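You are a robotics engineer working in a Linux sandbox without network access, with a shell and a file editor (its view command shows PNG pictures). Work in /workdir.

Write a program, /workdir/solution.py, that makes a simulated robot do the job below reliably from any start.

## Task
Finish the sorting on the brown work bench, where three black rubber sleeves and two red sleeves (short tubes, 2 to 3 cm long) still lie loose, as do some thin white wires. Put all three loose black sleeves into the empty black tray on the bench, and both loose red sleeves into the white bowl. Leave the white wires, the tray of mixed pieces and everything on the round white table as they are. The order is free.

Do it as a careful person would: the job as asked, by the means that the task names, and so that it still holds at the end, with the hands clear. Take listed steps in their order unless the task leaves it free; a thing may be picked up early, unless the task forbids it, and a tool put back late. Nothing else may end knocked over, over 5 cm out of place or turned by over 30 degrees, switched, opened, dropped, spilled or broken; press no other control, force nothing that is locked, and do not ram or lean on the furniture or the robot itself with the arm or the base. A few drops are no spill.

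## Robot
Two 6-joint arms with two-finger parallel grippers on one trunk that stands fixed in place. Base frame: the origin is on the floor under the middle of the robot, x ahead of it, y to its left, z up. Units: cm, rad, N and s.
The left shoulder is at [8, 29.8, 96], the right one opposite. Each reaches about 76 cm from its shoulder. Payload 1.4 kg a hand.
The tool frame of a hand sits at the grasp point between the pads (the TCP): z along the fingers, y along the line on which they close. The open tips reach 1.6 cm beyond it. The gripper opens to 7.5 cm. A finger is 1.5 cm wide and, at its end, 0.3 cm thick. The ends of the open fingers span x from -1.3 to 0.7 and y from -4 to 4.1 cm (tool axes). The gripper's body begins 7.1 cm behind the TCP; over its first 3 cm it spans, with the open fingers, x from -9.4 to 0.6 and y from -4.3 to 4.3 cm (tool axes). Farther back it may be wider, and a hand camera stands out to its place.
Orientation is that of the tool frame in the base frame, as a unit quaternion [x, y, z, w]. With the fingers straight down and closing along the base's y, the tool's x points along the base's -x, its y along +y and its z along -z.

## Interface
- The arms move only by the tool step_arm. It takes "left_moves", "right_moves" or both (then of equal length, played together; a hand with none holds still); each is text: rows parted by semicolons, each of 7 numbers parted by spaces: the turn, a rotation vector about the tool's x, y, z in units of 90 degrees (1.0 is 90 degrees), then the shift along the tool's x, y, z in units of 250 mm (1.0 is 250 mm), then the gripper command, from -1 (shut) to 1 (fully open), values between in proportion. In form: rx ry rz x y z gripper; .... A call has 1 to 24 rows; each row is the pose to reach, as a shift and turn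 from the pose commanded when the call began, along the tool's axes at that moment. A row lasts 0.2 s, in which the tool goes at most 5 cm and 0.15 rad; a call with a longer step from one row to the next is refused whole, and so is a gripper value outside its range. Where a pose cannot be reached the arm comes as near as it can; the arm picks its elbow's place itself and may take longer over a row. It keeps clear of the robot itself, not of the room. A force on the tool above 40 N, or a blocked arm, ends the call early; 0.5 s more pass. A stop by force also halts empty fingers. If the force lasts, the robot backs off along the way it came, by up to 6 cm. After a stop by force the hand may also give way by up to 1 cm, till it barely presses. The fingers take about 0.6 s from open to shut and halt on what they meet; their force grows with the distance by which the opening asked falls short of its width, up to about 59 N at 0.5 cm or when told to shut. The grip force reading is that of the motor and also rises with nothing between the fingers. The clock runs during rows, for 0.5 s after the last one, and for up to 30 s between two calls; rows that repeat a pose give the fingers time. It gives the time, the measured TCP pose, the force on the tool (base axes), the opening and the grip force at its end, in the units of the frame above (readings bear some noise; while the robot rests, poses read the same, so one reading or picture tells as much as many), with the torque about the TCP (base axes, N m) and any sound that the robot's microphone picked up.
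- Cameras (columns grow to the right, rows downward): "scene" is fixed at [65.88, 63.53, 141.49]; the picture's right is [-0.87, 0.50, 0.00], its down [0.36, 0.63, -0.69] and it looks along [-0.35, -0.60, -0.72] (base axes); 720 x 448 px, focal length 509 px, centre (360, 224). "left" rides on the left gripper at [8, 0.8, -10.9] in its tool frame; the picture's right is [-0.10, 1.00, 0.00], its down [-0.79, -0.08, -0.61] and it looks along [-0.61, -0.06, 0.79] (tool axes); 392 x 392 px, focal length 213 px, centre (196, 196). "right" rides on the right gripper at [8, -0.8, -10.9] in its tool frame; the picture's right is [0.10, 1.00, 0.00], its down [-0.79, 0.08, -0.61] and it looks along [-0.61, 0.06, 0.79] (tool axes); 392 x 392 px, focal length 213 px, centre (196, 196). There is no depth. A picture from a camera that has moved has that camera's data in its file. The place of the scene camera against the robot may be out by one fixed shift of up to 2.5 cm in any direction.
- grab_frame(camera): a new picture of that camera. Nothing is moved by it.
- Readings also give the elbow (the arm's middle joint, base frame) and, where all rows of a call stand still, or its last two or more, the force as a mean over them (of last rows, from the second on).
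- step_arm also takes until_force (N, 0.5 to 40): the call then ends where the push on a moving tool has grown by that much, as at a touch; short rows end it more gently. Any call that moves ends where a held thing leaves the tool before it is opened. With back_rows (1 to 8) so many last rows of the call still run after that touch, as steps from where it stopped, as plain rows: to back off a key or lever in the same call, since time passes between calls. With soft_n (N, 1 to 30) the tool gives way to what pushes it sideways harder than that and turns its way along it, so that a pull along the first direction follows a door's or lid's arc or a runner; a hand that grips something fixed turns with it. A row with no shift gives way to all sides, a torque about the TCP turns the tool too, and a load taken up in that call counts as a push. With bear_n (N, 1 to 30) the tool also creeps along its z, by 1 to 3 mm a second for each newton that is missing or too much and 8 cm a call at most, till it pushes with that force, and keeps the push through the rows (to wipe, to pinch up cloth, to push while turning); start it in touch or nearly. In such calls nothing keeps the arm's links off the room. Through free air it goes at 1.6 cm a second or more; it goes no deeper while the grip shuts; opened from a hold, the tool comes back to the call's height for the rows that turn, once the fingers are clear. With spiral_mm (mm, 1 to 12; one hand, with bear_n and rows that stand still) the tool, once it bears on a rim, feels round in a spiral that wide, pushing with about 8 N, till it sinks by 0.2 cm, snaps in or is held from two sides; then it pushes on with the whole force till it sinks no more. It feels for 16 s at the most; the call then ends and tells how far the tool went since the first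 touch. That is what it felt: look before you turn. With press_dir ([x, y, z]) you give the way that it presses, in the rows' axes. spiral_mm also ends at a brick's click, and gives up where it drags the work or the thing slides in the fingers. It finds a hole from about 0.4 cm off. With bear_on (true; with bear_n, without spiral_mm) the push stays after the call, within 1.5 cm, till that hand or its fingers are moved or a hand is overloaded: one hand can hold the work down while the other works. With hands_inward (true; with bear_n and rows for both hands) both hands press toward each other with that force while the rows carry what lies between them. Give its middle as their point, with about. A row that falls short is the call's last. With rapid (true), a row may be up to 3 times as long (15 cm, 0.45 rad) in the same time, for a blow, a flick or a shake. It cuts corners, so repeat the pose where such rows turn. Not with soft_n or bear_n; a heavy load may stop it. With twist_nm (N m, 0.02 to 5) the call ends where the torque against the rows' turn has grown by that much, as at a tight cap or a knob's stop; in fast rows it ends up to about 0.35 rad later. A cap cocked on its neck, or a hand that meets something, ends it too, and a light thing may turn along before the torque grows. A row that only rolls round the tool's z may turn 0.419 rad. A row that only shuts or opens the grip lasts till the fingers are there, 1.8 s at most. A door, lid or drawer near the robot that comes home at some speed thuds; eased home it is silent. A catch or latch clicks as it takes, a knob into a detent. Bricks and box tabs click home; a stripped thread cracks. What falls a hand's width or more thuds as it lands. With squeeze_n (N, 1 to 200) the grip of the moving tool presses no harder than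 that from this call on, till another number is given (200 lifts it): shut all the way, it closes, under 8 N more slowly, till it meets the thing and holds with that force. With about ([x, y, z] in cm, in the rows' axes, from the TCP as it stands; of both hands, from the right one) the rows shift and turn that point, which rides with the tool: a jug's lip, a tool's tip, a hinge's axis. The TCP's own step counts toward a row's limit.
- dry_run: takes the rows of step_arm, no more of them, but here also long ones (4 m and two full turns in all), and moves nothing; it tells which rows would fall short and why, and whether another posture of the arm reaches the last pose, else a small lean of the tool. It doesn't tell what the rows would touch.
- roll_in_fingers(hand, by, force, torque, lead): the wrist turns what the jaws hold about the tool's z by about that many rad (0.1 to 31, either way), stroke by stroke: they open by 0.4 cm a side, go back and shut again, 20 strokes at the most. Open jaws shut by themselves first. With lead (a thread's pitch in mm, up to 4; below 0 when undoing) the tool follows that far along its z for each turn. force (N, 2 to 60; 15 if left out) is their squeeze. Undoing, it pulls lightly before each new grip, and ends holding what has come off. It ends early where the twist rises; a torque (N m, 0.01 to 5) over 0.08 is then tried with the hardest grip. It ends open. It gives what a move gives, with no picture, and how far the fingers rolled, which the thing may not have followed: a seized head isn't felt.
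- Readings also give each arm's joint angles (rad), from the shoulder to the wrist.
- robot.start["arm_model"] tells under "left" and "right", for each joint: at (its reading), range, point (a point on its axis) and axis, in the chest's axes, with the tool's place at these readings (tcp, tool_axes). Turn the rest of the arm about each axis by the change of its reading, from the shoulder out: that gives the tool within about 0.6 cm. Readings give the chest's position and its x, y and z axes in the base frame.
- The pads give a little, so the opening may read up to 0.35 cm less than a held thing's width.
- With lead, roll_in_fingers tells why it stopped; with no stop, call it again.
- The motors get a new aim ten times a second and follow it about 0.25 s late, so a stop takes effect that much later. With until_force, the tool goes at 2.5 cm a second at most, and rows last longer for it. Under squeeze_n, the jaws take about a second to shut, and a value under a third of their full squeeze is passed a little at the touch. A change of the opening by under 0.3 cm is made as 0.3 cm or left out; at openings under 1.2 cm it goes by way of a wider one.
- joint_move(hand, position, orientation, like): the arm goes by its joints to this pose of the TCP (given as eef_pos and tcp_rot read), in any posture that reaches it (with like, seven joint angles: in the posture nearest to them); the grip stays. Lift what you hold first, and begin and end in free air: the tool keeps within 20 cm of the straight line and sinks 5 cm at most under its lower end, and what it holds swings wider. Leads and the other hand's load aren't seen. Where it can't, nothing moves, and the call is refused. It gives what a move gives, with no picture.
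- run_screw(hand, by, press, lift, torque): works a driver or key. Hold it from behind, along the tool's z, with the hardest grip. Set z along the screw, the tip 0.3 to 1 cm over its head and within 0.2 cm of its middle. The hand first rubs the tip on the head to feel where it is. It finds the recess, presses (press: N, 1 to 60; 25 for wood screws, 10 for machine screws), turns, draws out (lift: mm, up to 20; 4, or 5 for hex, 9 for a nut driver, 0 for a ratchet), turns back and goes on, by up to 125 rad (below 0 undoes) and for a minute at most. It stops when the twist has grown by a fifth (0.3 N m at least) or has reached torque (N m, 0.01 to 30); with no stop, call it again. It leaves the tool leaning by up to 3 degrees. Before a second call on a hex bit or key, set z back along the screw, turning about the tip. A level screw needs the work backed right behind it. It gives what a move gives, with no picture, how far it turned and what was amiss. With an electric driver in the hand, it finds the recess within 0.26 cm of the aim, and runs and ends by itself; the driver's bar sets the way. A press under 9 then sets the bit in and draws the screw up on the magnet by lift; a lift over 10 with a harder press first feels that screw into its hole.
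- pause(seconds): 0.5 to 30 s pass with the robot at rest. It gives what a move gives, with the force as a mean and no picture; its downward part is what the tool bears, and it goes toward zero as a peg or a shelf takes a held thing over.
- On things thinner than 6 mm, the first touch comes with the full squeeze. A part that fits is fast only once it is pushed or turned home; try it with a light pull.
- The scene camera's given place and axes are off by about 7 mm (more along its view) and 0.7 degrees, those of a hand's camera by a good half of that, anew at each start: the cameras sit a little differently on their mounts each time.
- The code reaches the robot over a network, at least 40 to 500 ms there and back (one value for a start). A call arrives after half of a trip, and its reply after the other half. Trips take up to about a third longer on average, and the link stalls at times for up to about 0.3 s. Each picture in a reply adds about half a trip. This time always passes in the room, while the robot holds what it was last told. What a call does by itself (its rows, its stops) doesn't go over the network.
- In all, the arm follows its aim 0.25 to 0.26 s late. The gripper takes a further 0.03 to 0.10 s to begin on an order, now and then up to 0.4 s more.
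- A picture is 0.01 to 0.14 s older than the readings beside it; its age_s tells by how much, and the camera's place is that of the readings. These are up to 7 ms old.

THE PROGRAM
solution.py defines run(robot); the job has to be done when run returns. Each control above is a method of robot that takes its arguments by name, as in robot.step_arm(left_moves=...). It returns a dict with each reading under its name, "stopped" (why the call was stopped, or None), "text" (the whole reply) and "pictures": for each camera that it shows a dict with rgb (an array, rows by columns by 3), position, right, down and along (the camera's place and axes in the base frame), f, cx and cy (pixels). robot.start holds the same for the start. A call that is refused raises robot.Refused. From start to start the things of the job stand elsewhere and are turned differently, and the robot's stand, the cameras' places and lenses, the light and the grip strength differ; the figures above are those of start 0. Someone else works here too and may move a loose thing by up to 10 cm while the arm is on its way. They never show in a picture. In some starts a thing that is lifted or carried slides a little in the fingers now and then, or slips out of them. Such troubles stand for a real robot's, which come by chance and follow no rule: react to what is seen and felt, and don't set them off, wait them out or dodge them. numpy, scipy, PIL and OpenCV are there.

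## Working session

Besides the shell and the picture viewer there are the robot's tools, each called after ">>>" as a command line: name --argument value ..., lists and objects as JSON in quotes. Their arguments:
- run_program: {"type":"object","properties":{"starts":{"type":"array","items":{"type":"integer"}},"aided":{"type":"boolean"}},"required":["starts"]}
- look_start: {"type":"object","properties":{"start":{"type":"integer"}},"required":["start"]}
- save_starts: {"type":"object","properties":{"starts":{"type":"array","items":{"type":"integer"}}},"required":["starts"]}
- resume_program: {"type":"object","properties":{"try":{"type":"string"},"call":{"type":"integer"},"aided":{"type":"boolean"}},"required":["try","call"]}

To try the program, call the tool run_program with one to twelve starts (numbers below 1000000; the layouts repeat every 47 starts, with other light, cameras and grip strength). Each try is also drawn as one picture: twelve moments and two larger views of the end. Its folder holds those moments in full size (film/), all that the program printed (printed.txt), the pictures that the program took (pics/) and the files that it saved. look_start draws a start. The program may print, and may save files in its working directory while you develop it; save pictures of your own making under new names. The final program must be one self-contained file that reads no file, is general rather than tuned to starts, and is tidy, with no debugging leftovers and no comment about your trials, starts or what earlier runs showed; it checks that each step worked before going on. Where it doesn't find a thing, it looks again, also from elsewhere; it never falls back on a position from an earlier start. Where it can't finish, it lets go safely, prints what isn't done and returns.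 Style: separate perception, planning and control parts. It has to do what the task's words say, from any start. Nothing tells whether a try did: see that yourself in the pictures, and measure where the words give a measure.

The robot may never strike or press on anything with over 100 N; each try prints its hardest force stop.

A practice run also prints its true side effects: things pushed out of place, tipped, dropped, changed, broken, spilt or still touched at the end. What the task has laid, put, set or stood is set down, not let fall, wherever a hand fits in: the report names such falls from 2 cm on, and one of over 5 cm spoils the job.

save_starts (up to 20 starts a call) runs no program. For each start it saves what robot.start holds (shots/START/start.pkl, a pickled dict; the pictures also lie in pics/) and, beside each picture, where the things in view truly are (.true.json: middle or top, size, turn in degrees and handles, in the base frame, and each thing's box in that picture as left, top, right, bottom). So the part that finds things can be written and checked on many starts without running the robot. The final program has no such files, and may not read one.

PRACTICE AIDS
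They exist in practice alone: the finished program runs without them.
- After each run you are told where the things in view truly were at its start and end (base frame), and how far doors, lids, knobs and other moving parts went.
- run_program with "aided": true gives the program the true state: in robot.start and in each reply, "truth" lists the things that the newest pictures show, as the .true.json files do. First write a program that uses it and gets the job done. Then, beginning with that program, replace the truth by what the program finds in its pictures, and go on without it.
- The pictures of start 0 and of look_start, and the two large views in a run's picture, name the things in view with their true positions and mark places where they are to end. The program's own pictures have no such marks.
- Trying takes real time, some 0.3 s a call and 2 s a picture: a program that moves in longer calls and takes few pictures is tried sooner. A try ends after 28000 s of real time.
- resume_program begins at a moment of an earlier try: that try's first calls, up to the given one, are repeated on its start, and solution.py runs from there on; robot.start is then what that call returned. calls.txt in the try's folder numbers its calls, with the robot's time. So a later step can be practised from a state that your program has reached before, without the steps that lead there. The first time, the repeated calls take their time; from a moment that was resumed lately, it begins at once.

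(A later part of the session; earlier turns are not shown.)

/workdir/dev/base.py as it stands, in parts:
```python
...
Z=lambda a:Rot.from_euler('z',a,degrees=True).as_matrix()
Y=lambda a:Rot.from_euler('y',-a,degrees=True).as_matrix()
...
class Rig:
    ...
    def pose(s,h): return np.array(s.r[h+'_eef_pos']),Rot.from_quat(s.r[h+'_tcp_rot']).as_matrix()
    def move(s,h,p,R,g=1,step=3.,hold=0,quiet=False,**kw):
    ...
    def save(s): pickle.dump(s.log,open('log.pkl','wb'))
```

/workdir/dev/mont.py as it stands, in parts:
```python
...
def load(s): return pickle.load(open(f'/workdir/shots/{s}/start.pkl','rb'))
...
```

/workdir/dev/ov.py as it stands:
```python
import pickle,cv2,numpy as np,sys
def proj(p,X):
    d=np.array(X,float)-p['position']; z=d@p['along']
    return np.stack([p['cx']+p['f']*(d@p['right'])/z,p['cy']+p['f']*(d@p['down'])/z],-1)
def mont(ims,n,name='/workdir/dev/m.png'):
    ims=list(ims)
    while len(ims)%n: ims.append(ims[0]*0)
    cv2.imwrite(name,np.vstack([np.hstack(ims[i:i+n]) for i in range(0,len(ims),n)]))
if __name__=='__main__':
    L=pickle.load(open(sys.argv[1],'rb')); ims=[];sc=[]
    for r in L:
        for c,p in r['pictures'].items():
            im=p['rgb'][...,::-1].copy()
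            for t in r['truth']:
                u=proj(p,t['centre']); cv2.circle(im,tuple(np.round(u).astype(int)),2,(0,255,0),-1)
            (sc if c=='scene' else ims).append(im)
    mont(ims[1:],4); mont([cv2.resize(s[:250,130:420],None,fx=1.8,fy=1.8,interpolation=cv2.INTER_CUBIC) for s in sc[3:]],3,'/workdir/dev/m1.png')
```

>>> run_program --starts '[0]' --aided true

```text
start 0: the program ran to its end; ended at 62 s after 48 calls; force stops 0; side effects: none; picture: runs/003_start0/film.png
truly, at the start (base frame, cm): black sleeve middle [36.2, 12.7, 72.6], turned 50.0 degrees; spare tray middle [53.5, 3.3, 74.7], turned -10.0 degrees; black sleeve middle [36.4, -0.9, 72.6], turned -117.0 degrees; black sleeve middle [44.8, -15.2, 72.6], turned 177.0 degrees; red sleeve middle [37.4, 33.0, 72.4], turned 14.0 degrees; cereal bowl middle [58.3, 23.8, 75.4], turned 177.0 degrees; red sleeve middle [49.1, 38.7, 72.4], turned -154.0 degrees; white wire middle [39.0, 16.7, 72.1], turned 0.0 degrees; white wire middle [43.0, -18.8, 72.1], turned -30.0 degrees; white wire middle [53.0, -16.8, 72.1], turned -90.0 degrees
truly, at the end (base frame, cm): black sleeve middle [36.2, 12.7, 72.6], turned 50.0 degrees; spare tray middle [53.5, 3.3, 74.7], turned -10.0 degrees; black sleeve middle [36.4, -0.9, 72.6], turned -117.0 degrees; black sleeve middle [44.8, -15.2, 72.6], turned 177.0 degrees; red sleeve middle [37.4, 33.0, 72.4], turned 14.0 degrees; cereal bowl middle [58.3, 23.8, 75.4], turned 177.0 degrees; red sleeve middle [49.1, 38.7, 72.4], turned -154.0 degrees; white wire middle [39.0, 16.7, 72.1], turned 0.0 degrees; white wire middle [43.0, -18.8, 72.1], turned -30.0 degrees; white wire middle [53.0, -16.8, 72.1], turned -90.0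 degrees; mix tray middle [71.0, 60.0, 74.7], turned -86.0 degrees
.64  0.04] [-5.1  2.5  5.4] F [-0.7, -0.5, 1.6] op 7.51 0.0 None 19.4
left [ 55.  45. 117.] at [ 54.77  44.69 115.72] err [-0.23 -0.31 -1.28] [-5.8  3.8  5. ] F [3.8, 2.6, 1.2] op 7.51 0.2 None 21.8
left [ 55.  45. 117.] at [ 54.77  44.71 115.74] err [-0.23 -0.29 -1.26] [-6.2  3.9  5.2] F [3.1, 1.8, -0.2] op 0.0 45.5 None 23.8
left [ 55.  45. 117.] at [ 54.36  44.58 116.42] err [-0.64 -0.42 -0.58] [-5.7  3.2  5.3] F [-4.3, -2.7, -2.8] op 0.0 45.8 None 26.2
left [ 55.  45. 117.] at [ 54.54  44.94 116.04] err [-0.46 -0.06 -0.96] [-6.1  3.5  5.4] F [1.2, 1.4, 0.3] op 0.0 45.2 None 28.8
left [ 55.  45. 117.] at [ 54.62  44.77 115.98] err [-0.38 -0.23 -1.02] [-6.4  3.8  5.3] F [2.8, 2.8, 3.2] op 0.0 45.6 None 31.4
left [ 55.  45. 117.] at [ 54.63  44.73 116.03] err [-0.37 -0.27 -0.97] [-6.5  3.9  5.4] F [2.9, 1.9, 2.1] op 0.0 45.2 None 33.9
left [ 55.  45. 117.] at [ 54.62  44.67 116.49] err [-0.38 -0.33 -0.51] [-6.   3.4  5.4] F [2.3, 0.1, 1.7] op 0.0 45.5 None 36.7
left [ 55.  45. 117.] at [ 54.44  44.34 116.48] err [-0.56 -0.66 -0.52] [-5.2  3.   5.3] F [-8.0, -6.1, -6.0] op 0.0 45.3 None 40.4
left [ 55.  45. 117.] at [ 54.36  44.77 116.72] err [-0.64 -0.23 -0.28] [-6.6  5.3  0.6] F [-5.2, 1.3, 0.7] op 0.0 45.5 None 43.7
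left [ 55.  45. 117.] at [ 54.36  44.79 116.64] err [-0.64 -0.21 -0.36] [-6.5  5.5  1. ] F [-4.0, -0.2, -0.6] op 7.51 0.1 None 45.7
left [ 45.  40. 108.] at [ 43.76  38.38 109.24] err [-1.24 -1.62  1.24] [-6.4  5.   1. ] F [-9.5, -4.5, -8.7] op 7.51 0.0 None 49.3
left [38. 45. 85.] at [34.78 40.67 86.89] err [-3.22 -4.33  1.89] [-6.8  5.2  1.1] F [-1.3, -1.4, 1.8] op 7.51 0.0 None 51.8
left [38. 45. 85.] at [34.78 40.66 86.89] err [-3.22 -4.34  1.89] [-6.8  5.2  1.1] F [-0.8, -0.3, 1.3] op 7.51 0.0 None 52.8
left [38. 45. 85.] at [34.81 40.7  86.82] err [-3.19 -4.3   1.82] [-6.7  5.   1. ] F [0.8, -0.3, 1.6] op 5.59 0.1 None 54.2
left [38. 45. 85.] at [34.77 40.69 86.75] err [-3.23 -4.31  1.75] [-6.8  5.2  1.1] F [-2.3, -0.7, 0.7] op 3.81 0.1 None 55.6
left [38. 45. 85.] at [34.75 40.71 86.58] err [-3.25 -4.29  1.58] [-6.8  5.   1.1] F [1.9, 0.0, 0.2] op 2.59 0.0 None 57.1
left [38. 45. 85.] at [34.74 40.73 86.58] err [-3.26 -4.27  1.58] [-6.5  5.2  1. ] F [0.1, -0.8, 0.3] op 1.52 0.1 None 58.5
left [38. 45. 85.] at [34.7  40.81 86.59] err [-3.3  -4.19  1.59] [-6.8  5.   1. ] F [-0.6, -1.0, -0.2] op 0.81 0.0 None 60.1
left [38. 45. 85.] at [34.7  40.82 86.58] err [-3.3  -4.18  1.58] [-6.5  5.2  1. ] F [-1.4, -0.5, 0.1] op 0.0 45.8 None 61.5
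```

```bash
cd /workdir && head -8 runs/003_start0/printed.txt; cat > dev/g1.py <<'E'
import sys; sys.path.insert(0,'dev')
from ov import *
from scipy.spatial.transform import Rotation as Rot
L=pickle.load(open('runs/003_start0/log.pkl','rb')); ims=[];hs=[]
for r in L[1:]:
    st=r['state']; P=np.array(st['left_eef_pos']); R=Rot.from_quat(st['left_tcp_rot']).as_matrix()
    if 'scene' in r['pictures']:
        p=r['pictures']['scene']; im=p['rgb'][...,::-1].copy()
        ims.append(im[40:420,280:660])
    else: hs.append(cv2.resize(r['pictures']['left']['rgb'][140:270,125:255,::-1],None,fx=3,fy=3,interpolation=cv2.INTER_CUBIC))
mont(ims,4); mont(hs,4,'dev/m1.png')
E
python3 dev/g1.py
```

```text
right [ 30. -25.  98.] at [ 30.17 -24.96  97.96] err [ 0.17  0.04 -0.04] [-0.3  0.1 -0.1] F [3.9, 2.5, 2.3] op 7.51 0.1 None 2.4
left [ 45.  40. 108.] at [ 44.73  39.88 107.86] err [-0.27 -0.12 -0.14] [0.1 0.6 0.3] F [-4.8, -1.7, -3.6] op 7.51 0.0 None 4.6
left [ 55.  45. 117.] at [ 54.4   44.44 116.27] err [-0.6  -0.56 -0.73] [-5.9  3.8  5.3] F [1.0, 0.7, 0.1] op 7.51 0.0 None 8.9
left [ 55.  45. 117.] at [ 54.33  44.51 116.54] err [-0.67 -0.49 -0.46] [-5.4  2.8  5.5] F [-3.7, -1.7, -2.2] op 7.51 0.1 None 11.7
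left [ 55.  45. 117.] at [ 54.44  44.39 116.52] err [-0.56 -0.61 -0.48] [-5.4  3.   5.4] F [-3.4, -1.9, -1.8] op 7.51 0.1 None 14.1
left [ 55.  45. 117.] at [ 54.38  44.35 116.49] err [-0.62 -0.65 -0.51] [-5.7  3.2  5.6] F [-2.6, -3.2, -1.4] op 7.51 0.1 None 16.8
left [ 55.  45. 117.] at [ 54.39  44.36 117.04] err [-0.61 -0.64  0.04] [-5.1  2.5  5.4] F [-0.7, -0.5, 1.6] op 7.51 0.0 None 19.4
left [ 55.  45. 117.] at [ 54.77  44.69 115.72] err [-0.23 -0.31 -1.28] [-5.8  3.8  5. ] F [3.8, 2.6, 1.2] op 7.51 0.2 None 21.8
```

View /workdir/dev/m.png

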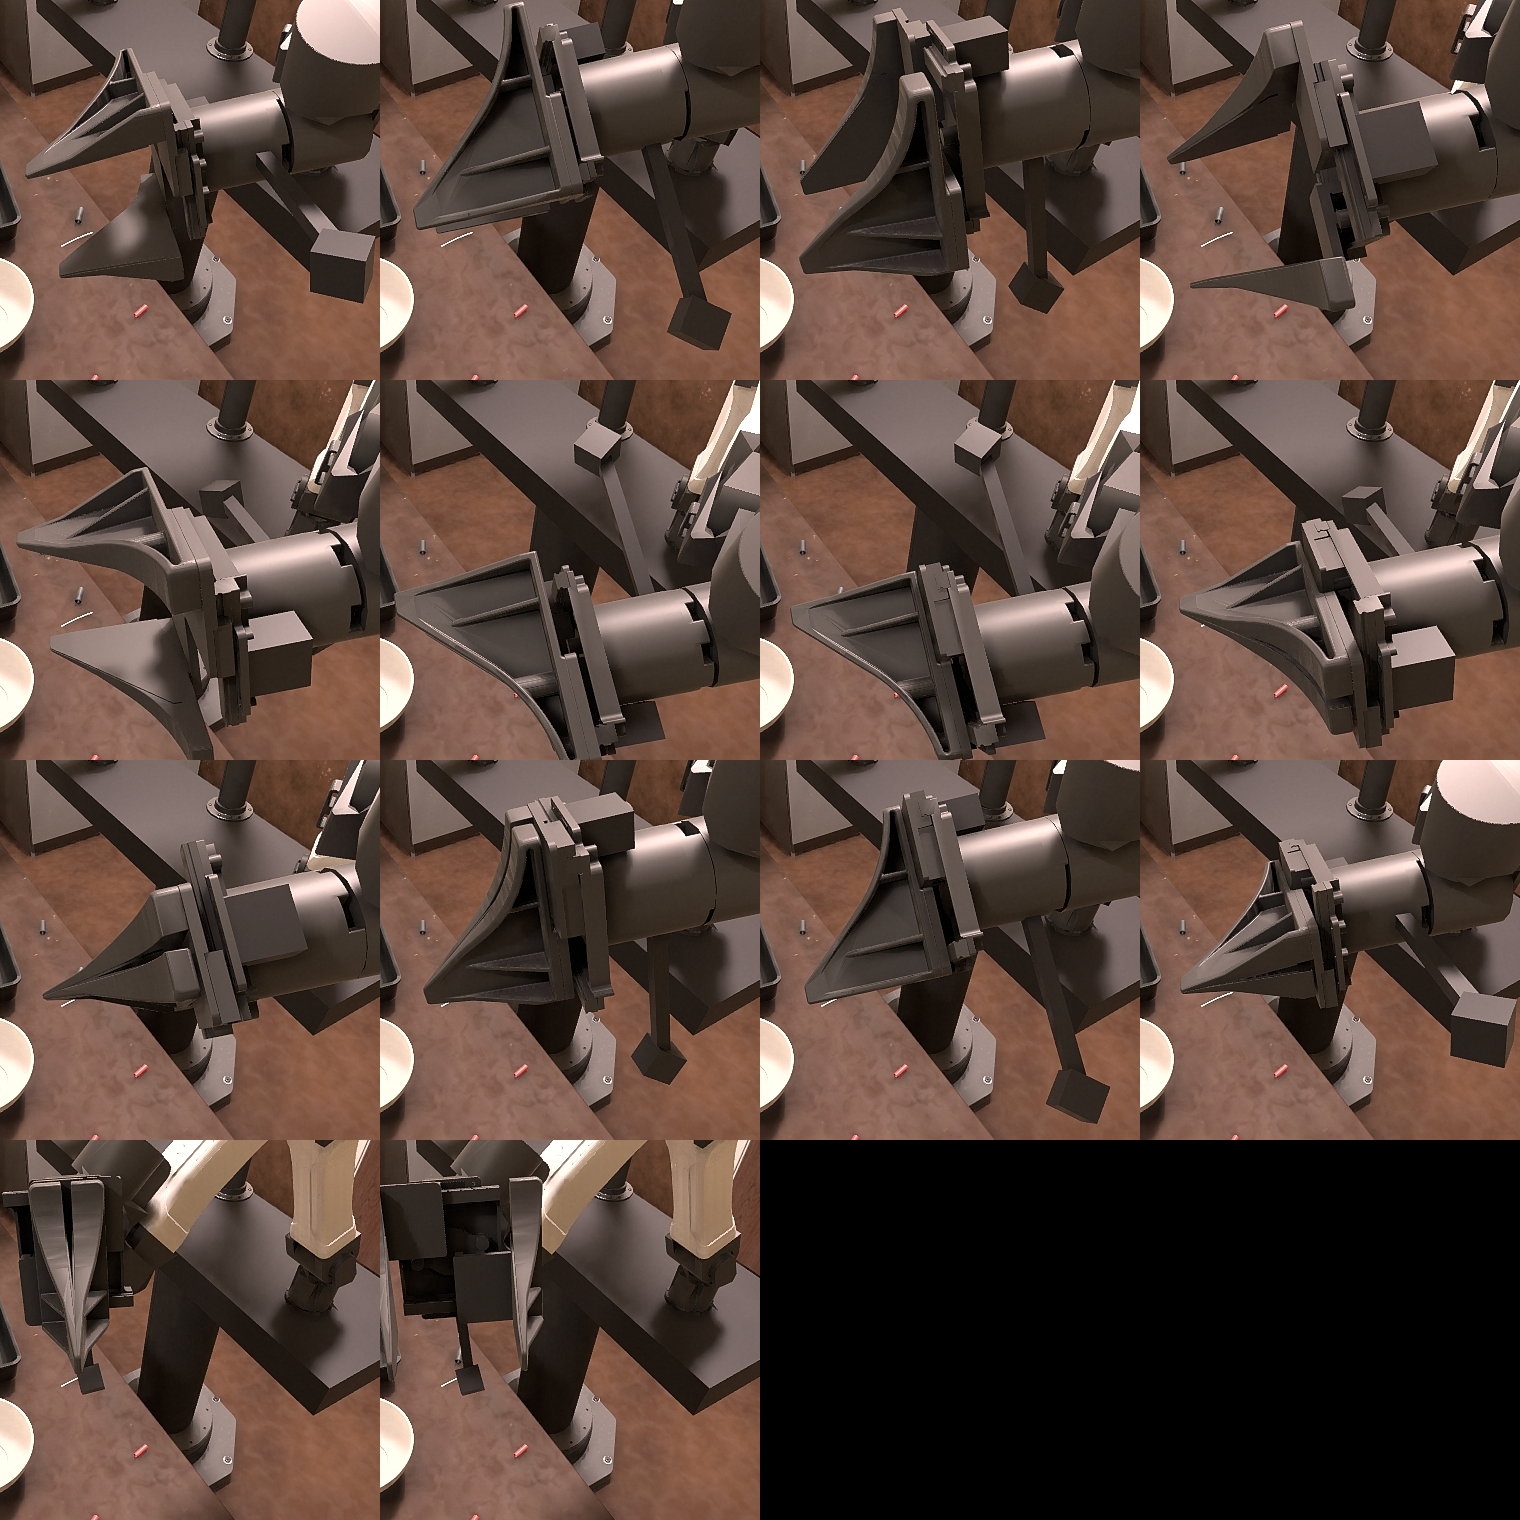

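View /workdir/dev/m1.png

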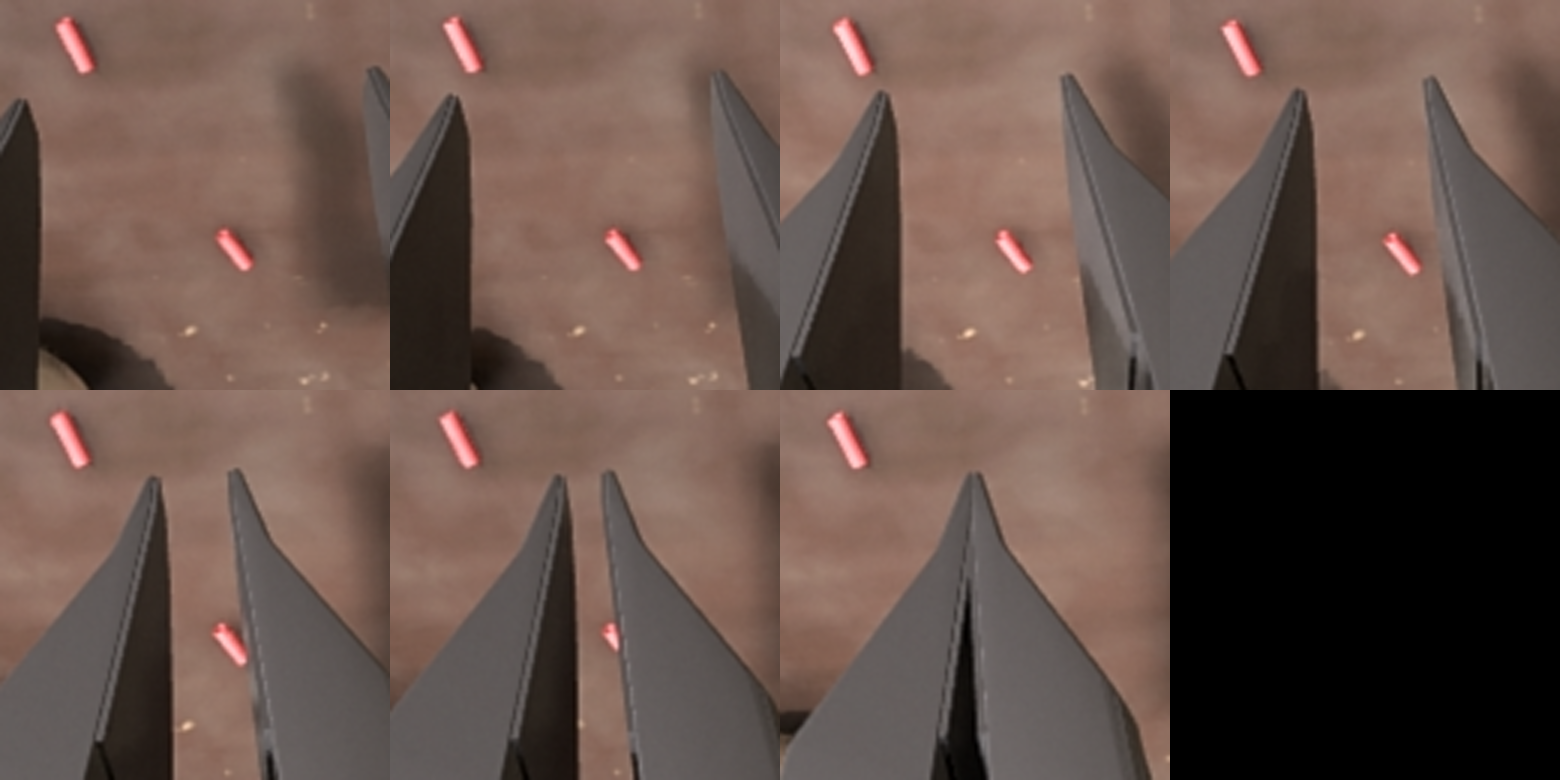

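```bash
cd /workdir && cat > dev/g2.py <<'E'
import sys; sys.path.insert(0,'dev')
from ov import *
from scipy.spatial.transform import Rotation as Rot
from scipy.optimize import least_squares
np.set_printoptions(precision=2,suppress=True,linewidth=200)
L=pickle.load(open('runs/003_start0/log.pkl','rb'))[1:]
for r in L[:3]: print(r['state']['left_joint angles'],r['state']['text'][-400:])
# hand-marked points in montage coordinates
M={'tip':{6:(793,607),7:(1181,604),8:(44,998),9:(427,1003),10:(809,1002),11:(1182,992)},
'cube':{0:(342,265),1:(699,322),2:(1036,288),4:(221,497),5:(599,447),6:(978,447),7:(1362,502),9:(659,1058),10:(1081,1097),11:(1483,1028),12:(91,1378),13:(470,1378)},
'tipA':{0:(27,175),1:(417,228),2:(802,271),3:(1191,286),4:(52,641)},
'tipB':{0:(62,276),2:(804,194),3:(1170,161),4:(19,538),5:(399,594)}}
obs=[(i,k,np.array([u-380*(k%4)+280,v-380*(k//4)+40.])) for i,n in enumerate(M) for k,(u,v) in M[n].items()]
def world(x,k,Xt):
    st=L[k]['state']; P=np.array(st['left_eef_pos']); R=Rot.from_quat(st['left_tcp_rot']).as_matrix()
    R=Rot.from_rotvec(x[3:6]).as_matrix()@R@Rot.from_rotvec(x[6:9]).as_matrix()
    return P+x[:3]+Xt@R.T
def res(x):
    pts=np.array([[x[9],0,1.6],x[10:13],[x[9],3.9,1.6],[x[9],-3.9,1.6]])
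    return np.concatenate([proj(L[k]['pictures']['scene'],world(x,k,pts[i]))-u for i,k,u in obs]+[x[3:9]*10])
o=least_squares(res,np.r_[np.zeros(9),.5,8,.8,-11],loss='soft_l1'); x=o.x; print(x[:3],np.degrees(x[3:9]),x[9:],np.abs(o.fun).mean())
ims=[]
for k,ax,off in [(10,0,0),(6,0,0),(8,1,-4),(3,1,-4),(11,1,0),(0,1,0)]:
    S=24; a=np.arange(-13,13,1/S); z=np.arange(-18,3,1/S); A,Zz=np.meshgrid(a,z)
    Xt=np.zeros(A.shape+(3,)); Xt[...,ax]=A; Xt[...,1-ax]=off; Xt[...,2]=Zz
    p=L[k]['pictures']['scene']; U=proj(p,world(x,k,Xt)).astype(np.float32)
    im=cv2.remap(p['rgb'][...,::-1].copy(),U[...,0],U[...,1],cv2.INTER_CUBIC); im=(255*(im/255.)**.7).astype(np.uint8); g=im.copy()
    for v in range(-12,13,2): cv2.line(g,((v+13)*S,0),((v+13)*S,999),(0,255,0),1); cv2.putText(im,str(v),((v+13)*S,12),0,.4,(0,255,255))
    for v in range(-18,3,2): cv2.line(g,(0,(v+18)*S),(999,(v+18)*S),(0,255,0),1); cv2.putText(im,str(v),(0,(v+18)*S),0,.4,(0,255,255))
    ims.append(cv2.addWeighted(im,.75,g,.25,0))
mont(ims,2)
E
python3 dev/g2.py
```

```text
[-0.511, 0.08, 0.0, 1.794, 0.016, 0.63, -2.058] 1.0, -0.003, -0.002]
right_contact_force: [4.0, 0.2, 1.1]
right_moment: [-0.06, 0.04, -0.03]
right_opening: 7.51
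right_finger_force: 0.1
right_joint angles: [0.176, 0.07, 0.0, 1.754, 1.319, 1.576, 0.18]
right_elbow: [9.8, -29.3, 122.29]
left joints allow a turn about the tool's z of: [0.0, -4.189]
chest position: [-0.02, -0.01, 96.02]
chest axes: [[1.0, 0.0, 0.0], [0.0, 1.0, 0.0], [0.0, 0.0, 1.0]]
[-0.511, 0.112, 0.0, 1.623, 0.131, 0.635, -1.18] e: [2.4, 0.9, 2.0]
right_mean force: [2.96, 1.28, 1.16]
right_moment: [-0.09, 0.01, -0.05]
right_opening: 7.51
right_finger_force: 0.0
right_joint angles: [0.176, 0.07, 0.0, 1.756, 1.319, 1.576, 0.18]
right_elbow: [9.8, -29.3, 122.29]
left joints allow a turn about the tool's z of: [0.873, -3.316]
chest position: [-0.02, -0.01, 96.02]
chest axes: [[1.0, 0.0, 0.0], [0.0, 1.0, 0.0], [0.0, 0.0, 1.0]]
[-0.538, 0.213, 0.0, 1.435, 0.237, 0.609, -0.501] rce: [3.1, 1.0, 1.2]
right_mean force: [2.82, 1.2, 1.0]
right_moment: [-0.06, 0.01, -0.07]
right_opening: 7.51
right_finger_force: 0.0
right_joint angles: [0.176, 0.07, 0.0, 1.756, 1.319, 1.576, 0.18]
right_elbow: [9.8, -29.3, 122.29]
left joints allow a turn about the tool's z of: [1.571, -2.618]
chest position: [-0.02, -0.01, 96.02]
chest axes: [[1.0, 0.0, 0.0], [0.0, 1.0, 0.0], [0.0, 0.0, 1.0]]
[2.37 1.63 1.4 ] [-3.89  2.92  3.92 -0.23  3.66  6.61] [  0.39   9.6    0.76 -11.58] 1.8798413891796206
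```

View /workdir/dev/m.png

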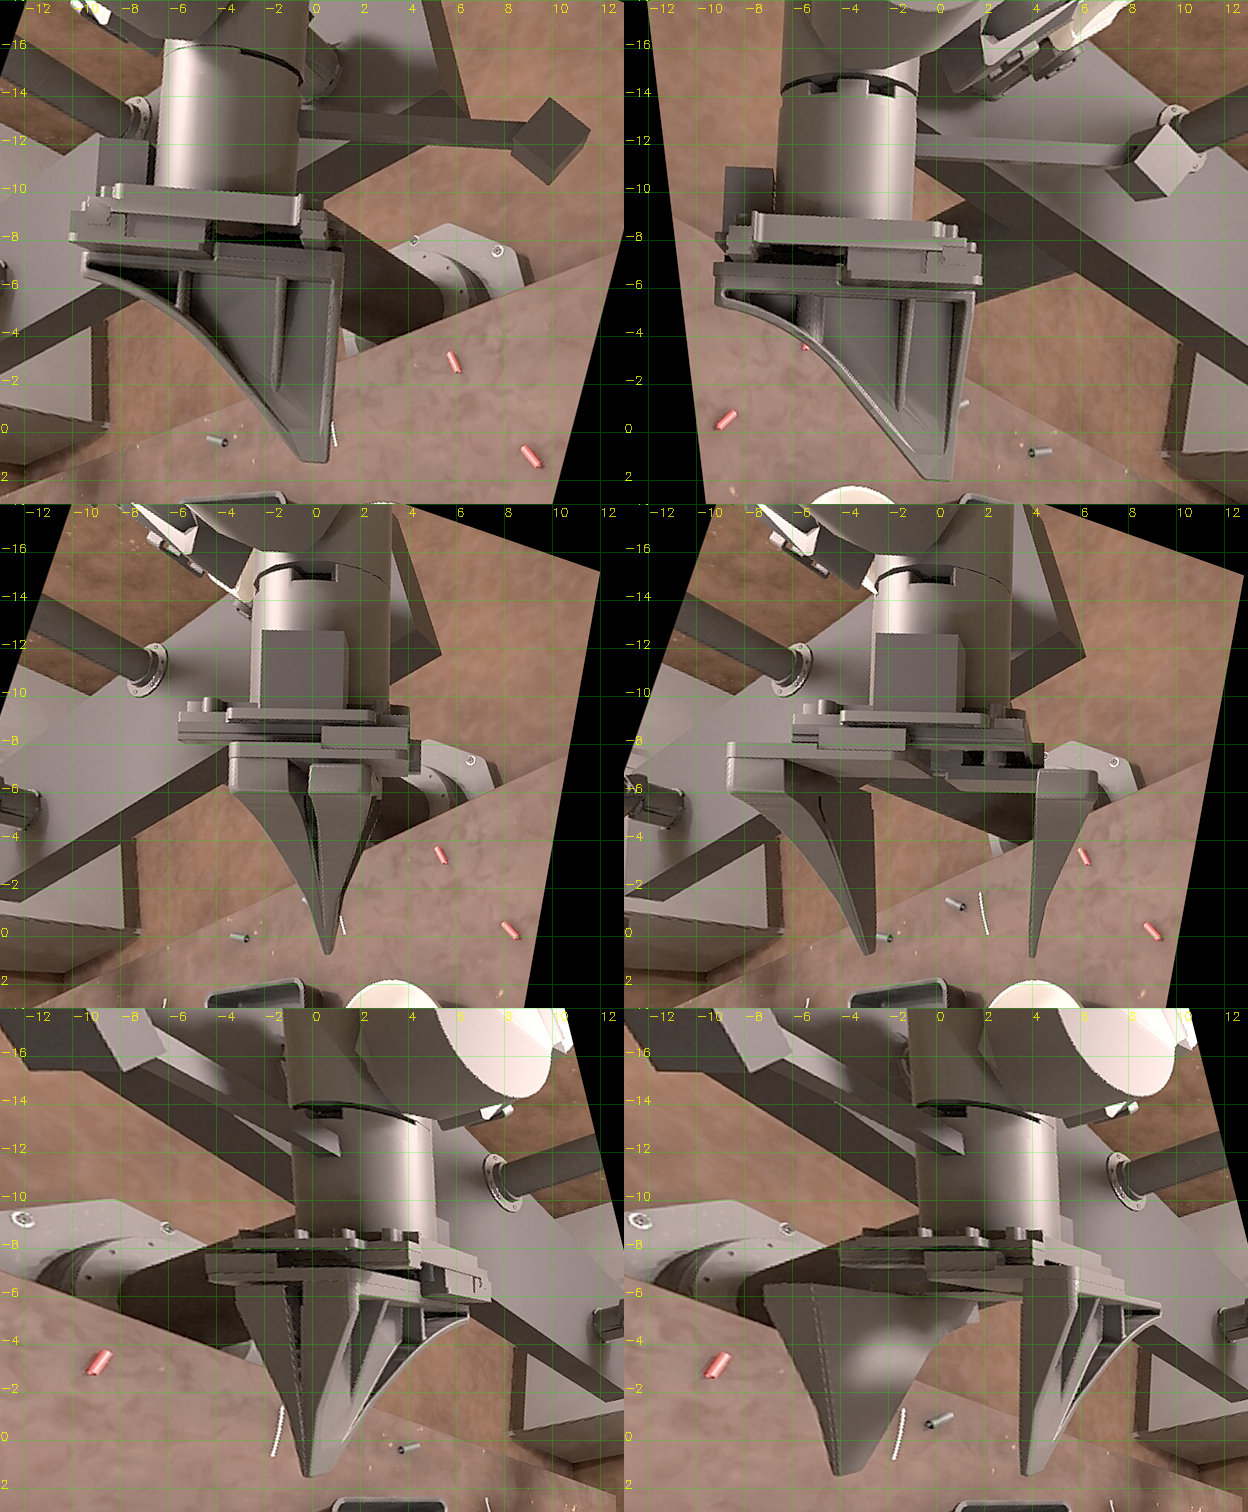

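```bash
cd /workdir && cat > dev/kin.py <<'E'
import numpy as np
from scipy.spatial.transform import Rotation as Rot
class Kinematics:
    def __init__(self, model, chest):
        use=[0,1,3,4,5,6]
        self.at=np.array(model['at'])[use]; self.range=np.array(model['range'])[use]
        pts=np.array(model['point'])[use]+chest; ax=np.array(model['axis'])[use]; ax/=np.linalg.norm(ax,axis=1)[:,None]
        self.pts,self.ax=pts,ax
        self.tcp=np.array(model['tcp'])+chest; self.R0=Rot.from_matrix(np.array(model['tool_axes']).T).as_matrix()
        self.base=pts[0]
        side=ax[1]; out=np.cross(side,[0,0,1.])
        wrist=pts[4]+ax[4]*((pts[5]-pts[4])@ax[4])
        self.wrist_in_tool=self.R0.T@(wrist-self.tcp)
        flat=lambda p: (p-self.base)@out+1j*p[2]
        chain=np.array([flat(p) for p in (pts[1],pts[2],pts[3],wrist)])
        self.shoulder=chain[0]; self.links=np.abs(np.diff(chain))
        z=self.R0[:,2]; a6=np.cross(z,side)
        self.sign=np.sign([ax[0,2],-1,-1,-1,ax[4]@a6,ax[5]@z])
        self.zero=np.zeros(6)
        q,_=self.inverse(self.tcp,self.R0); self.zero=self.at-q
    def inverse(self,p,R):
        p=np.asarray(p,float)
        w=p+R@self.wrist_in_tool; d=w-self.base
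        yaw=np.arctan2(d[...,1],d[...,0]); c,s=np.cos(yaw),np.sin(yaw)
        out=np.stack([c,s,0*c],-1); side=np.stack([-s,c,0*c],-1)
        dot=lambda a,b:(a*b).sum(-1)
        z=R[...,2]; hand=dot(z,out)+1j*z[...,2]; pitch=np.angle(hand*1j)-np.pi/2
        swing=np.arcsin(np.clip(dot(z,side),-1,1))
        a6=np.cross(z,side)
        roll=np.arctan2(dot(R[...,1],a6),-dot(R[...,0],a6))
        span=np.hypot(d[...,0],d[...,1])+1j*w[...,2]-self.links[2]*np.exp(1j*pitch)-self.shoulder
        a,b=self.links[:2]; L=np.abs(span)
        bend=np.arccos(np.clip((L*L-a*a-b*b)/(2*a*b),-1,1))
        upper=np.angle(span)+np.arctan2(b*np.sin(bend),a+b*np.cos(bend))
        q=np.stack([yaw,upper,-bend,pitch-upper+bend,swing,roll],-1)*self.sign+self.zero
        return q,a+b-L
    def forward(self,q,frames=False):
        p,R=self.tcp,self.R0
        for pt,ax,t in list(zip(self.pts,self.ax,q-self.at))[::-1]:
            T=Rot.from_rotvec(ax*t).as_matrix(); p=pt+T@(p-pt); R=T@R
        return p,R
    def ok(self,p,R,m=.05):
        q,slack=self.inverse(p,R)
        return (slack>.3)&(q>self.range[:,0]+m).all(-1)&(q<self.range[:,1]-m).all(-1)
E
cat > dev/t1.py <<'E'
import sys,pickle; sys.path.insert(0,'dev')
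from kin import *
np.set_printoptions(precision=3,suppress=True,linewidth=200)
d=pickle.load(open('shots/0/start.pkl','rb'))
for h,run in (('right','002'),('left','003')):
    K=Kinematics(d['arm_model'][h],np.array(d['chest position'])); print(K.links,K.shoulder,K.wrist_in_tool,K.sign,K.zero)
    for r in pickle.load(open(f'runs/003_start0/log.pkl','rb'))[:15 if h=='left' else 1]:
        st=r['state']; q=np.array(st[h+'_joint angles'])[[0,1,3,4,5,6]]; p=np.array(st[h+'_eef_pos']); R=Rot.from_quat(st[h+'_tcp_rot']).as_matrix()
        print(K.inverse(p,R)[0]-q, K.forward(q)[0]-p, Rot.from_matrix(K.forward(q)[1]@R.T).as_rotvec())
for s in range(1,6):
  e=pickle.load(open(f'shots/{s}/start.pkl','rb'))
  for h in ('left','right'):
    K=Kinematics(e['arm_model'][h],np.array(e['chest position'])); print(K.links,K.shoulder,K.wrist_in_tool,K.sign,K.zero,e[h+'_tcp_rot'])
E
python3 dev/t1.py
```

```text
[26.397 25.221  7.405] (2.0056163467653274+96.02j) [ -4.395   0.002 -16.63 ] [ 1. -1. -1. -1. -1.  1.] [ 0.     1.571  0.24  -0.24   1.571 -0.   ]
[-0.    -0.001  0.    -0.     0.    -0.   ] [ 0.008  0.012 -0.01 ] [ 0.  0. -0.]
[26.404 25.218  7.395] (1.9964208787395679+96.02j) [ -4.394  -0.002 -16.631] [-1. -1. -1. -1.  1. -1.] [ 0.     1.571  0.24  -0.24   1.571  0.   ]
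[0.001 0.    0.    0.    0.    0.001] [0.005 0.018 0.006] [-0. -0.  0.]
[-0.002  0.002 -0.    -0.003 -0.001  0.002] [-0.026 -0.097  0.051] [ 0.001 -0.    -0.001]
[ 0.     0.001  0.001 -0.001  0.     0.001] [-0.018 -0.006  0.054] [ 0.001 -0.001 -0.   ]
[ 0.     0.001 -0.003  0.003 -0.001 -0.   ] [-0.008  0.035 -0.031] [ 0.001 -0.     0.002]
[ 0.     0.002 -0.001 -0.001  0.001 -0.   ] [-0.063 -0.032  0.069] [-0.    -0.001 -0.001]
[ 0.    -0.001  0.003 -0.001  0.001  0.   ] [0.006 0.024 0.038] [ 0.    -0.001 -0.001]
[ 0.001  0.002 -0.003  0.002 -0.002 -0.002] [-0.023  0.036 -0.005] [-0.001  0.001  0.003]
[ 0.001  0.001 -0.    -0.002  0.001  0.001] [-0.035 -0.002  0.007] [-0.001  0.001 -0.001]
[ 0.     0.002 -0.004  0.003 -0.    -0.002] [-0.031  0.001 -0.02 ] [-0.001  0.     0.001]
[-0.    -0.001  0.002 -0.004 -0.002  0.001] [ 0.01   0.01  -0.024] [-0.     0.003  0.002]
[ 0.     0.001  0.001 -0.     0.002  0.001] [-0.033 -0.029  0.087] [ 0.001 -0.002 -0.002]
[ 0.001  0.002 -0.    -0.001  0.    -0.001] [-0.053  0.017  0.042] [-0.001  0.     0.001]
[ 0.     0.001  0.001 -0.004  0.001  0.001] [-0.023 -0.01   0.012] [-0.     0.001 -0.001]
[-0.001  0.001 -0.001  0.001 -0.001  0.001] [-0.02  -0.046  0.025] [-0. -0. -0.]
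[-0.    -0.001  0.     0.003 -0.001  0.002] [-0.011 -0.011 -0.009] [-0.    -0.001  0.001]
[26.4   25.226  7.398] (2.000398022804032+96.01j) [ -4.404   0.001 -16.638] [-1. -1. -1. -1.  1. -1.] [ 0.     1.571  0.24  -0.24   1.571  0.   ] [0.001, 1.0, -0.001, -0.009]
[26.398 25.221  7.4  ] (2.0011195699069573+96.01j) [ -4.397   0.003 -16.635] [ 1. -1. -1. -1. -1.  1.] [-0.     1.571  0.24  -0.24   1.571  0.   ] [-0.002, 1.0, 0.003, -0.002]
[26.395 25.233  7.409] (1.9997131595492887+96.01j) [ -4.403  -0.002 -16.621] [-1. -1. -1. -1.  1. -1.] [-0.     1.571  0.24  -0.24   1.571 -0.   ] [0.002, 1.0, -0.004, 0.001]
[26.402 25.227  7.399] (1.9954196946883487+96.01j) [ -4.406   0.004 -16.624] [ 1. -1. -1. -1. -1.  1.] [ 0.     1.571  0.24  -0.24   1.571  0.   ] [-0.001, 1.0, 0.004, 0.001]
[26.402 25.219  7.402] (1.9990484094215817+96.01j) [ -4.395  -0.002 -16.63 ] [-1. -1. -1. -1.  1. -1.] [-0.     1.57   0.241 -0.24   1.571 -0.   ] [0.002, 1.0, -0.004, 0.001]
[26.399 25.223  7.403] (1.99999900000075+96.01j) [ -4.403  -0.005 -16.63 ] [ 1. -1. -1. -1. -1.  1.] [ 0.     1.571  0.241 -0.24   1.571  0.   ] [-0.004, 1.0, 0.002, 0.005]
[26.4   25.226  7.405] (1.9962464724283266+96j) [ -4.398  -0.001 -16.63 ] [-1. -1. -1. -1.  1. -1.] [ 0.     1.571  0.24  -0.24   1.571  0.   ] [0.0, 1.0, 0.003, 0.004]
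[26.402 25.221  7.407] (1.998093244187123+96j) [ -4.401   0.004 -16.627] [ 1. -1. -1. -1. -1.  1.] [ 0.     1.57   0.241 -0.24   1.571 -0.   ] [-0.002, 1.0, 0.0, 0.003]
[26.396 25.227  7.404] (2.0012458563872433+96j) [ -4.403  -0.001 -16.629] [-1. -1. -1. -1.  1. -1.] [-0.     1.571  0.24  -0.24   1.571 -0.   ] [0.002, 1.0, -0.005, -0.002]
[26.403 25.228  7.395] (2.003012943861255+96j) [ -4.403  -0.003 -16.631] [ 1. -1. -1. -1. -1.  1.] [ 0.     1.571  0.24  -0.24   1.571 -0.   ] [0.0, 1.0, 0.004, 0.002]
```

```bash
cd /workdir && cat dev/base.py dev/kin.py > solution.py; cat >> solution.py <<'E'
def run(robot):
    g=Rig(robot); s=robot.start
    K={h:Kinematics(s['arm_model'][h],np.array(s['chest position'])) for h in ('left','right')}
    g.move('left',[22,36,98],Z(20)@D)
    r=robot.dry_run(right_moves='0 0 0 0 0 0 1'); print(r)
    r=robot.dry_run(right_moves='0 0 0 -0.3 0 0.3 1; 0 0 0 -2 0 0.3 1'); print(r['text'])
    h='right'
    for P,R in (([41,-8],Z(20)@D),([58,-27],Z(0)@Y(25)@D)):
        g.move(h,[*P,88],R,-.4); g.move(h,[*P,77],R,-.4)
        for z in np.arange(75,71.6,-.3): g.move(h,[*P,z],R,-.4)
        for z in np.arange(72,76,.4): g.move(h,[*P,z],R,-.4)
        for uf in (2,4,7):
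            g.r=robot.joint_move(hand=h,position=[*P,78],orientation=Rot.from_matrix(R).as_quat().tolist()); g.cmd[h]=[np.array([*P,78.]),R]
            print('jm',g.pose(h)[0],g.r['clock'])
            g.move(h,[*P,76.5],R,-.4)
            r=g.move(h,[*P,71.5],R,-.4,step=.3,until_force=uf)
            if uf==4: print(r['text'])
            g.r=r=robot.step_arm(right_moves='0 0 0 0 0 0 -0.4;0 0 0 0 0 0 -0.4'); print('still',g.pose(h)[0],r['right_contact_force'])
            g.move(h,[*P,75.5],R,-.4)
        g.r=robot.joint_move(hand=h,position=[*P,88],orientation=Rot.from_matrix(R).as_quat().tolist()); g.cmd[h]=[np.array([*P,88.]),R]
    print(g.r['text'])
    g.save()
E
```

```text
(no output)
```

>>> run_program --starts '[0]' --aided true

```text
start 0: the program ran to its end; ended at 83 s after 83 calls; force stops 0; side effects: none; picture: runs/004_start0/film.png
truly, at the start (base frame, cm): black sleeve middle [36.2, 12.7, 72.6], turned 50.0 degrees; spare tray middle [53.5, 3.3, 74.7], turned -10.0 degrees; black sleeve middle [36.4, -0.9, 72.6], turned -117.0 degrees; black sleeve middle [44.8, -15.2, 72.6], turned 177.0 degrees; red sleeve middle [37.4, 33.0, 72.4], turned 14.0 degrees; cereal bowl middle [58.3, 23.8, 75.4], turned 177.0 degrees; red sleeve middle [49.1, 38.7, 72.4], turned -154.0 degrees; white wire middle [39.0, 16.7, 72.1], turned 0.0 degrees; white wire middle [43.0, -18.8, 72.1], turned -30.0 degrees; white wire middle [53.0, -16.8, 72.1], turned -90.0 degrees
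truly, at the end (base frame, cm): black sleeve middle [36.2, 12.7, 72.6], turned 50.0 degrees; spare tray middle [53.8, 3.7, 74.7], turned -11.0 degrees; black sleeve middle [36.4, -0.9, 72.6], turned -117.0 degrees; black sleeve middle [44.8, -15.2, 72.6], turned 177.0 degrees; red sleeve middle [37.4, 33.0, 72.4], turned 14.0 degrees; cereal bowl middle [58.3, 23.8, 75.4], turned 177.0 degrees; red sleeve middle [49.1, 38.7, 72.4], turned -154.0 degrees; white wire middle [53.0, -16.8, 72.1], turned -90.0 degrees; white wire middle [43.0, -18.8, 72.1], turned -30.0 degrees; white wire middle [39.0, 16.7, 72.1], turned 0.0 degrees; spray bottle middle [95.0, -51.0, 85.5], turned 90.0 degrees
the row's line, as far along as the tool got 72.5
clock: 72.5
left_eef_pos: [22.08, 36.2, 97.98]
left_tcp_rot: [-0.172, 0.985, 0.001, -0.005]
left_contact_force: [0.3, 0.2, 0.7]
left_moment: [-0.04, 0.01, 0.01]
left_opening: 7.51
left_finger_force: 0.0
left_joint angles: [-0.361, -0.204, 0.0, 2.012, 1.344, 1.574, -0.016]
left_elbow: [2.8, 28.8, 121.81]
right_eef_pos: [58.18, -26.86, 76.32]
right_tcp_rot: [-0.001, 0.976, -0.001, 0.22]
right_contact_force: [-1.3, -0.1, -0.3]
right_moment: [-0.01, 0.0, 0.02]
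right_opening: 2.26
right_finger_force: 0.0
right_joint angles: [0.065, 0.949, 0.0, 1.332, 0.417, 1.602, 0.058]
right_elbow: [29.39, -28.5, 111.41]
right joints allow a turn about the tool's z of: [1.92, -2.094]
chest position: [-0.02, -0.01, 96.02]
chest axes: [[1.0, 0.0, 0.0], [0.0, 1.0, 0.0], [0.0, 0.0, 1.0]]
stopped in row 5 (right hand): the force on the tool changed by as much as was asked; the commanded pose now lies on the row's line, as far along as the tool got
still [ 58.19 -26.86  76.33] [-1.5, -1.0, 0.2]
right [ 58.  -27.   75.5] at [ 57.89 -26.92  79.47] err [-0.11  0.08  3.97] [-0.2  0.2 -0. ] F [-4.1, -0.3, -1.8] op 2.26 0.0 None 74.6
jm [ 58.55 -26.9   79.08] 75.4
right [ 58.  -27.   76.5] at [ 58.15 -26.92  77.07] err [0.15 0.08 0.57] [ 0.1 -0.5  0. ] F [-0.2, 0.1, 2.3] op 2.26 0.2 None 76.3
right [ 58.  -27.   71.5] at [ 58.1  -26.89  73.65] err [0.1  0.11 2.15] [0. 0. 0.] F [-2.7, 0.6, 0.9] op 2.26 0.0 stopped in row 15 (right hand): the force on the tool changed by as much as was asked; the commanded pose now lies on the row's line, as far along as the tool got 79.8
still [ 58.11 -26.89  73.66] [1.4, 0.1, 0.1]
right [ 58.  -27.   75.5] at [ 57.43 -26.85  76.46] err [-0.57  0.15  0.96] [-0.   1.2  0.1] F [1.4, 0.2, -2.1] op 2.26 0.1 None 81.9
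clock: 82.8
left_eef_pos: [22.08, 36.21, 97.98]
left_tcp_rot: [-0.172, 0.985, 0.001, -0.005]
left_contact_force: [-0.8, -0.4, 0.1]
left_moment: [0.04, 0.01, 0.0]
left_opening: 7.51
left_finger_force: 0.1
left_joint angles: [-0.361, -0.204, 0.0, 2.012, 1.344, 1.574, -0.016]
left_elbow: [2.8, 28.8, 121.81]
right_eef_pos: [58.1, -26.97, 87.93]
right_tcp_rot: [0.0, 0.976, 0.0, 0.219]
right_contact_force: [-0.5, 0.1, -1.6]
right_moment: [0.0, -0.09, -0.03]
right_opening: 2.26
right_finger_force: 0.1
right_joint angles: [0.063, 0.798, 0.0, 1.129, 0.775, 1.597, 0.056]
right_elbow: [26.8, -28.71, 114.39]
chest position: [-0.02, -0.01, 96.02]
chest axes: [[1.0, 0.0, 0.0], [0.0, 1.0, 0.0], [0.0, 0.0, 1.0]]
```

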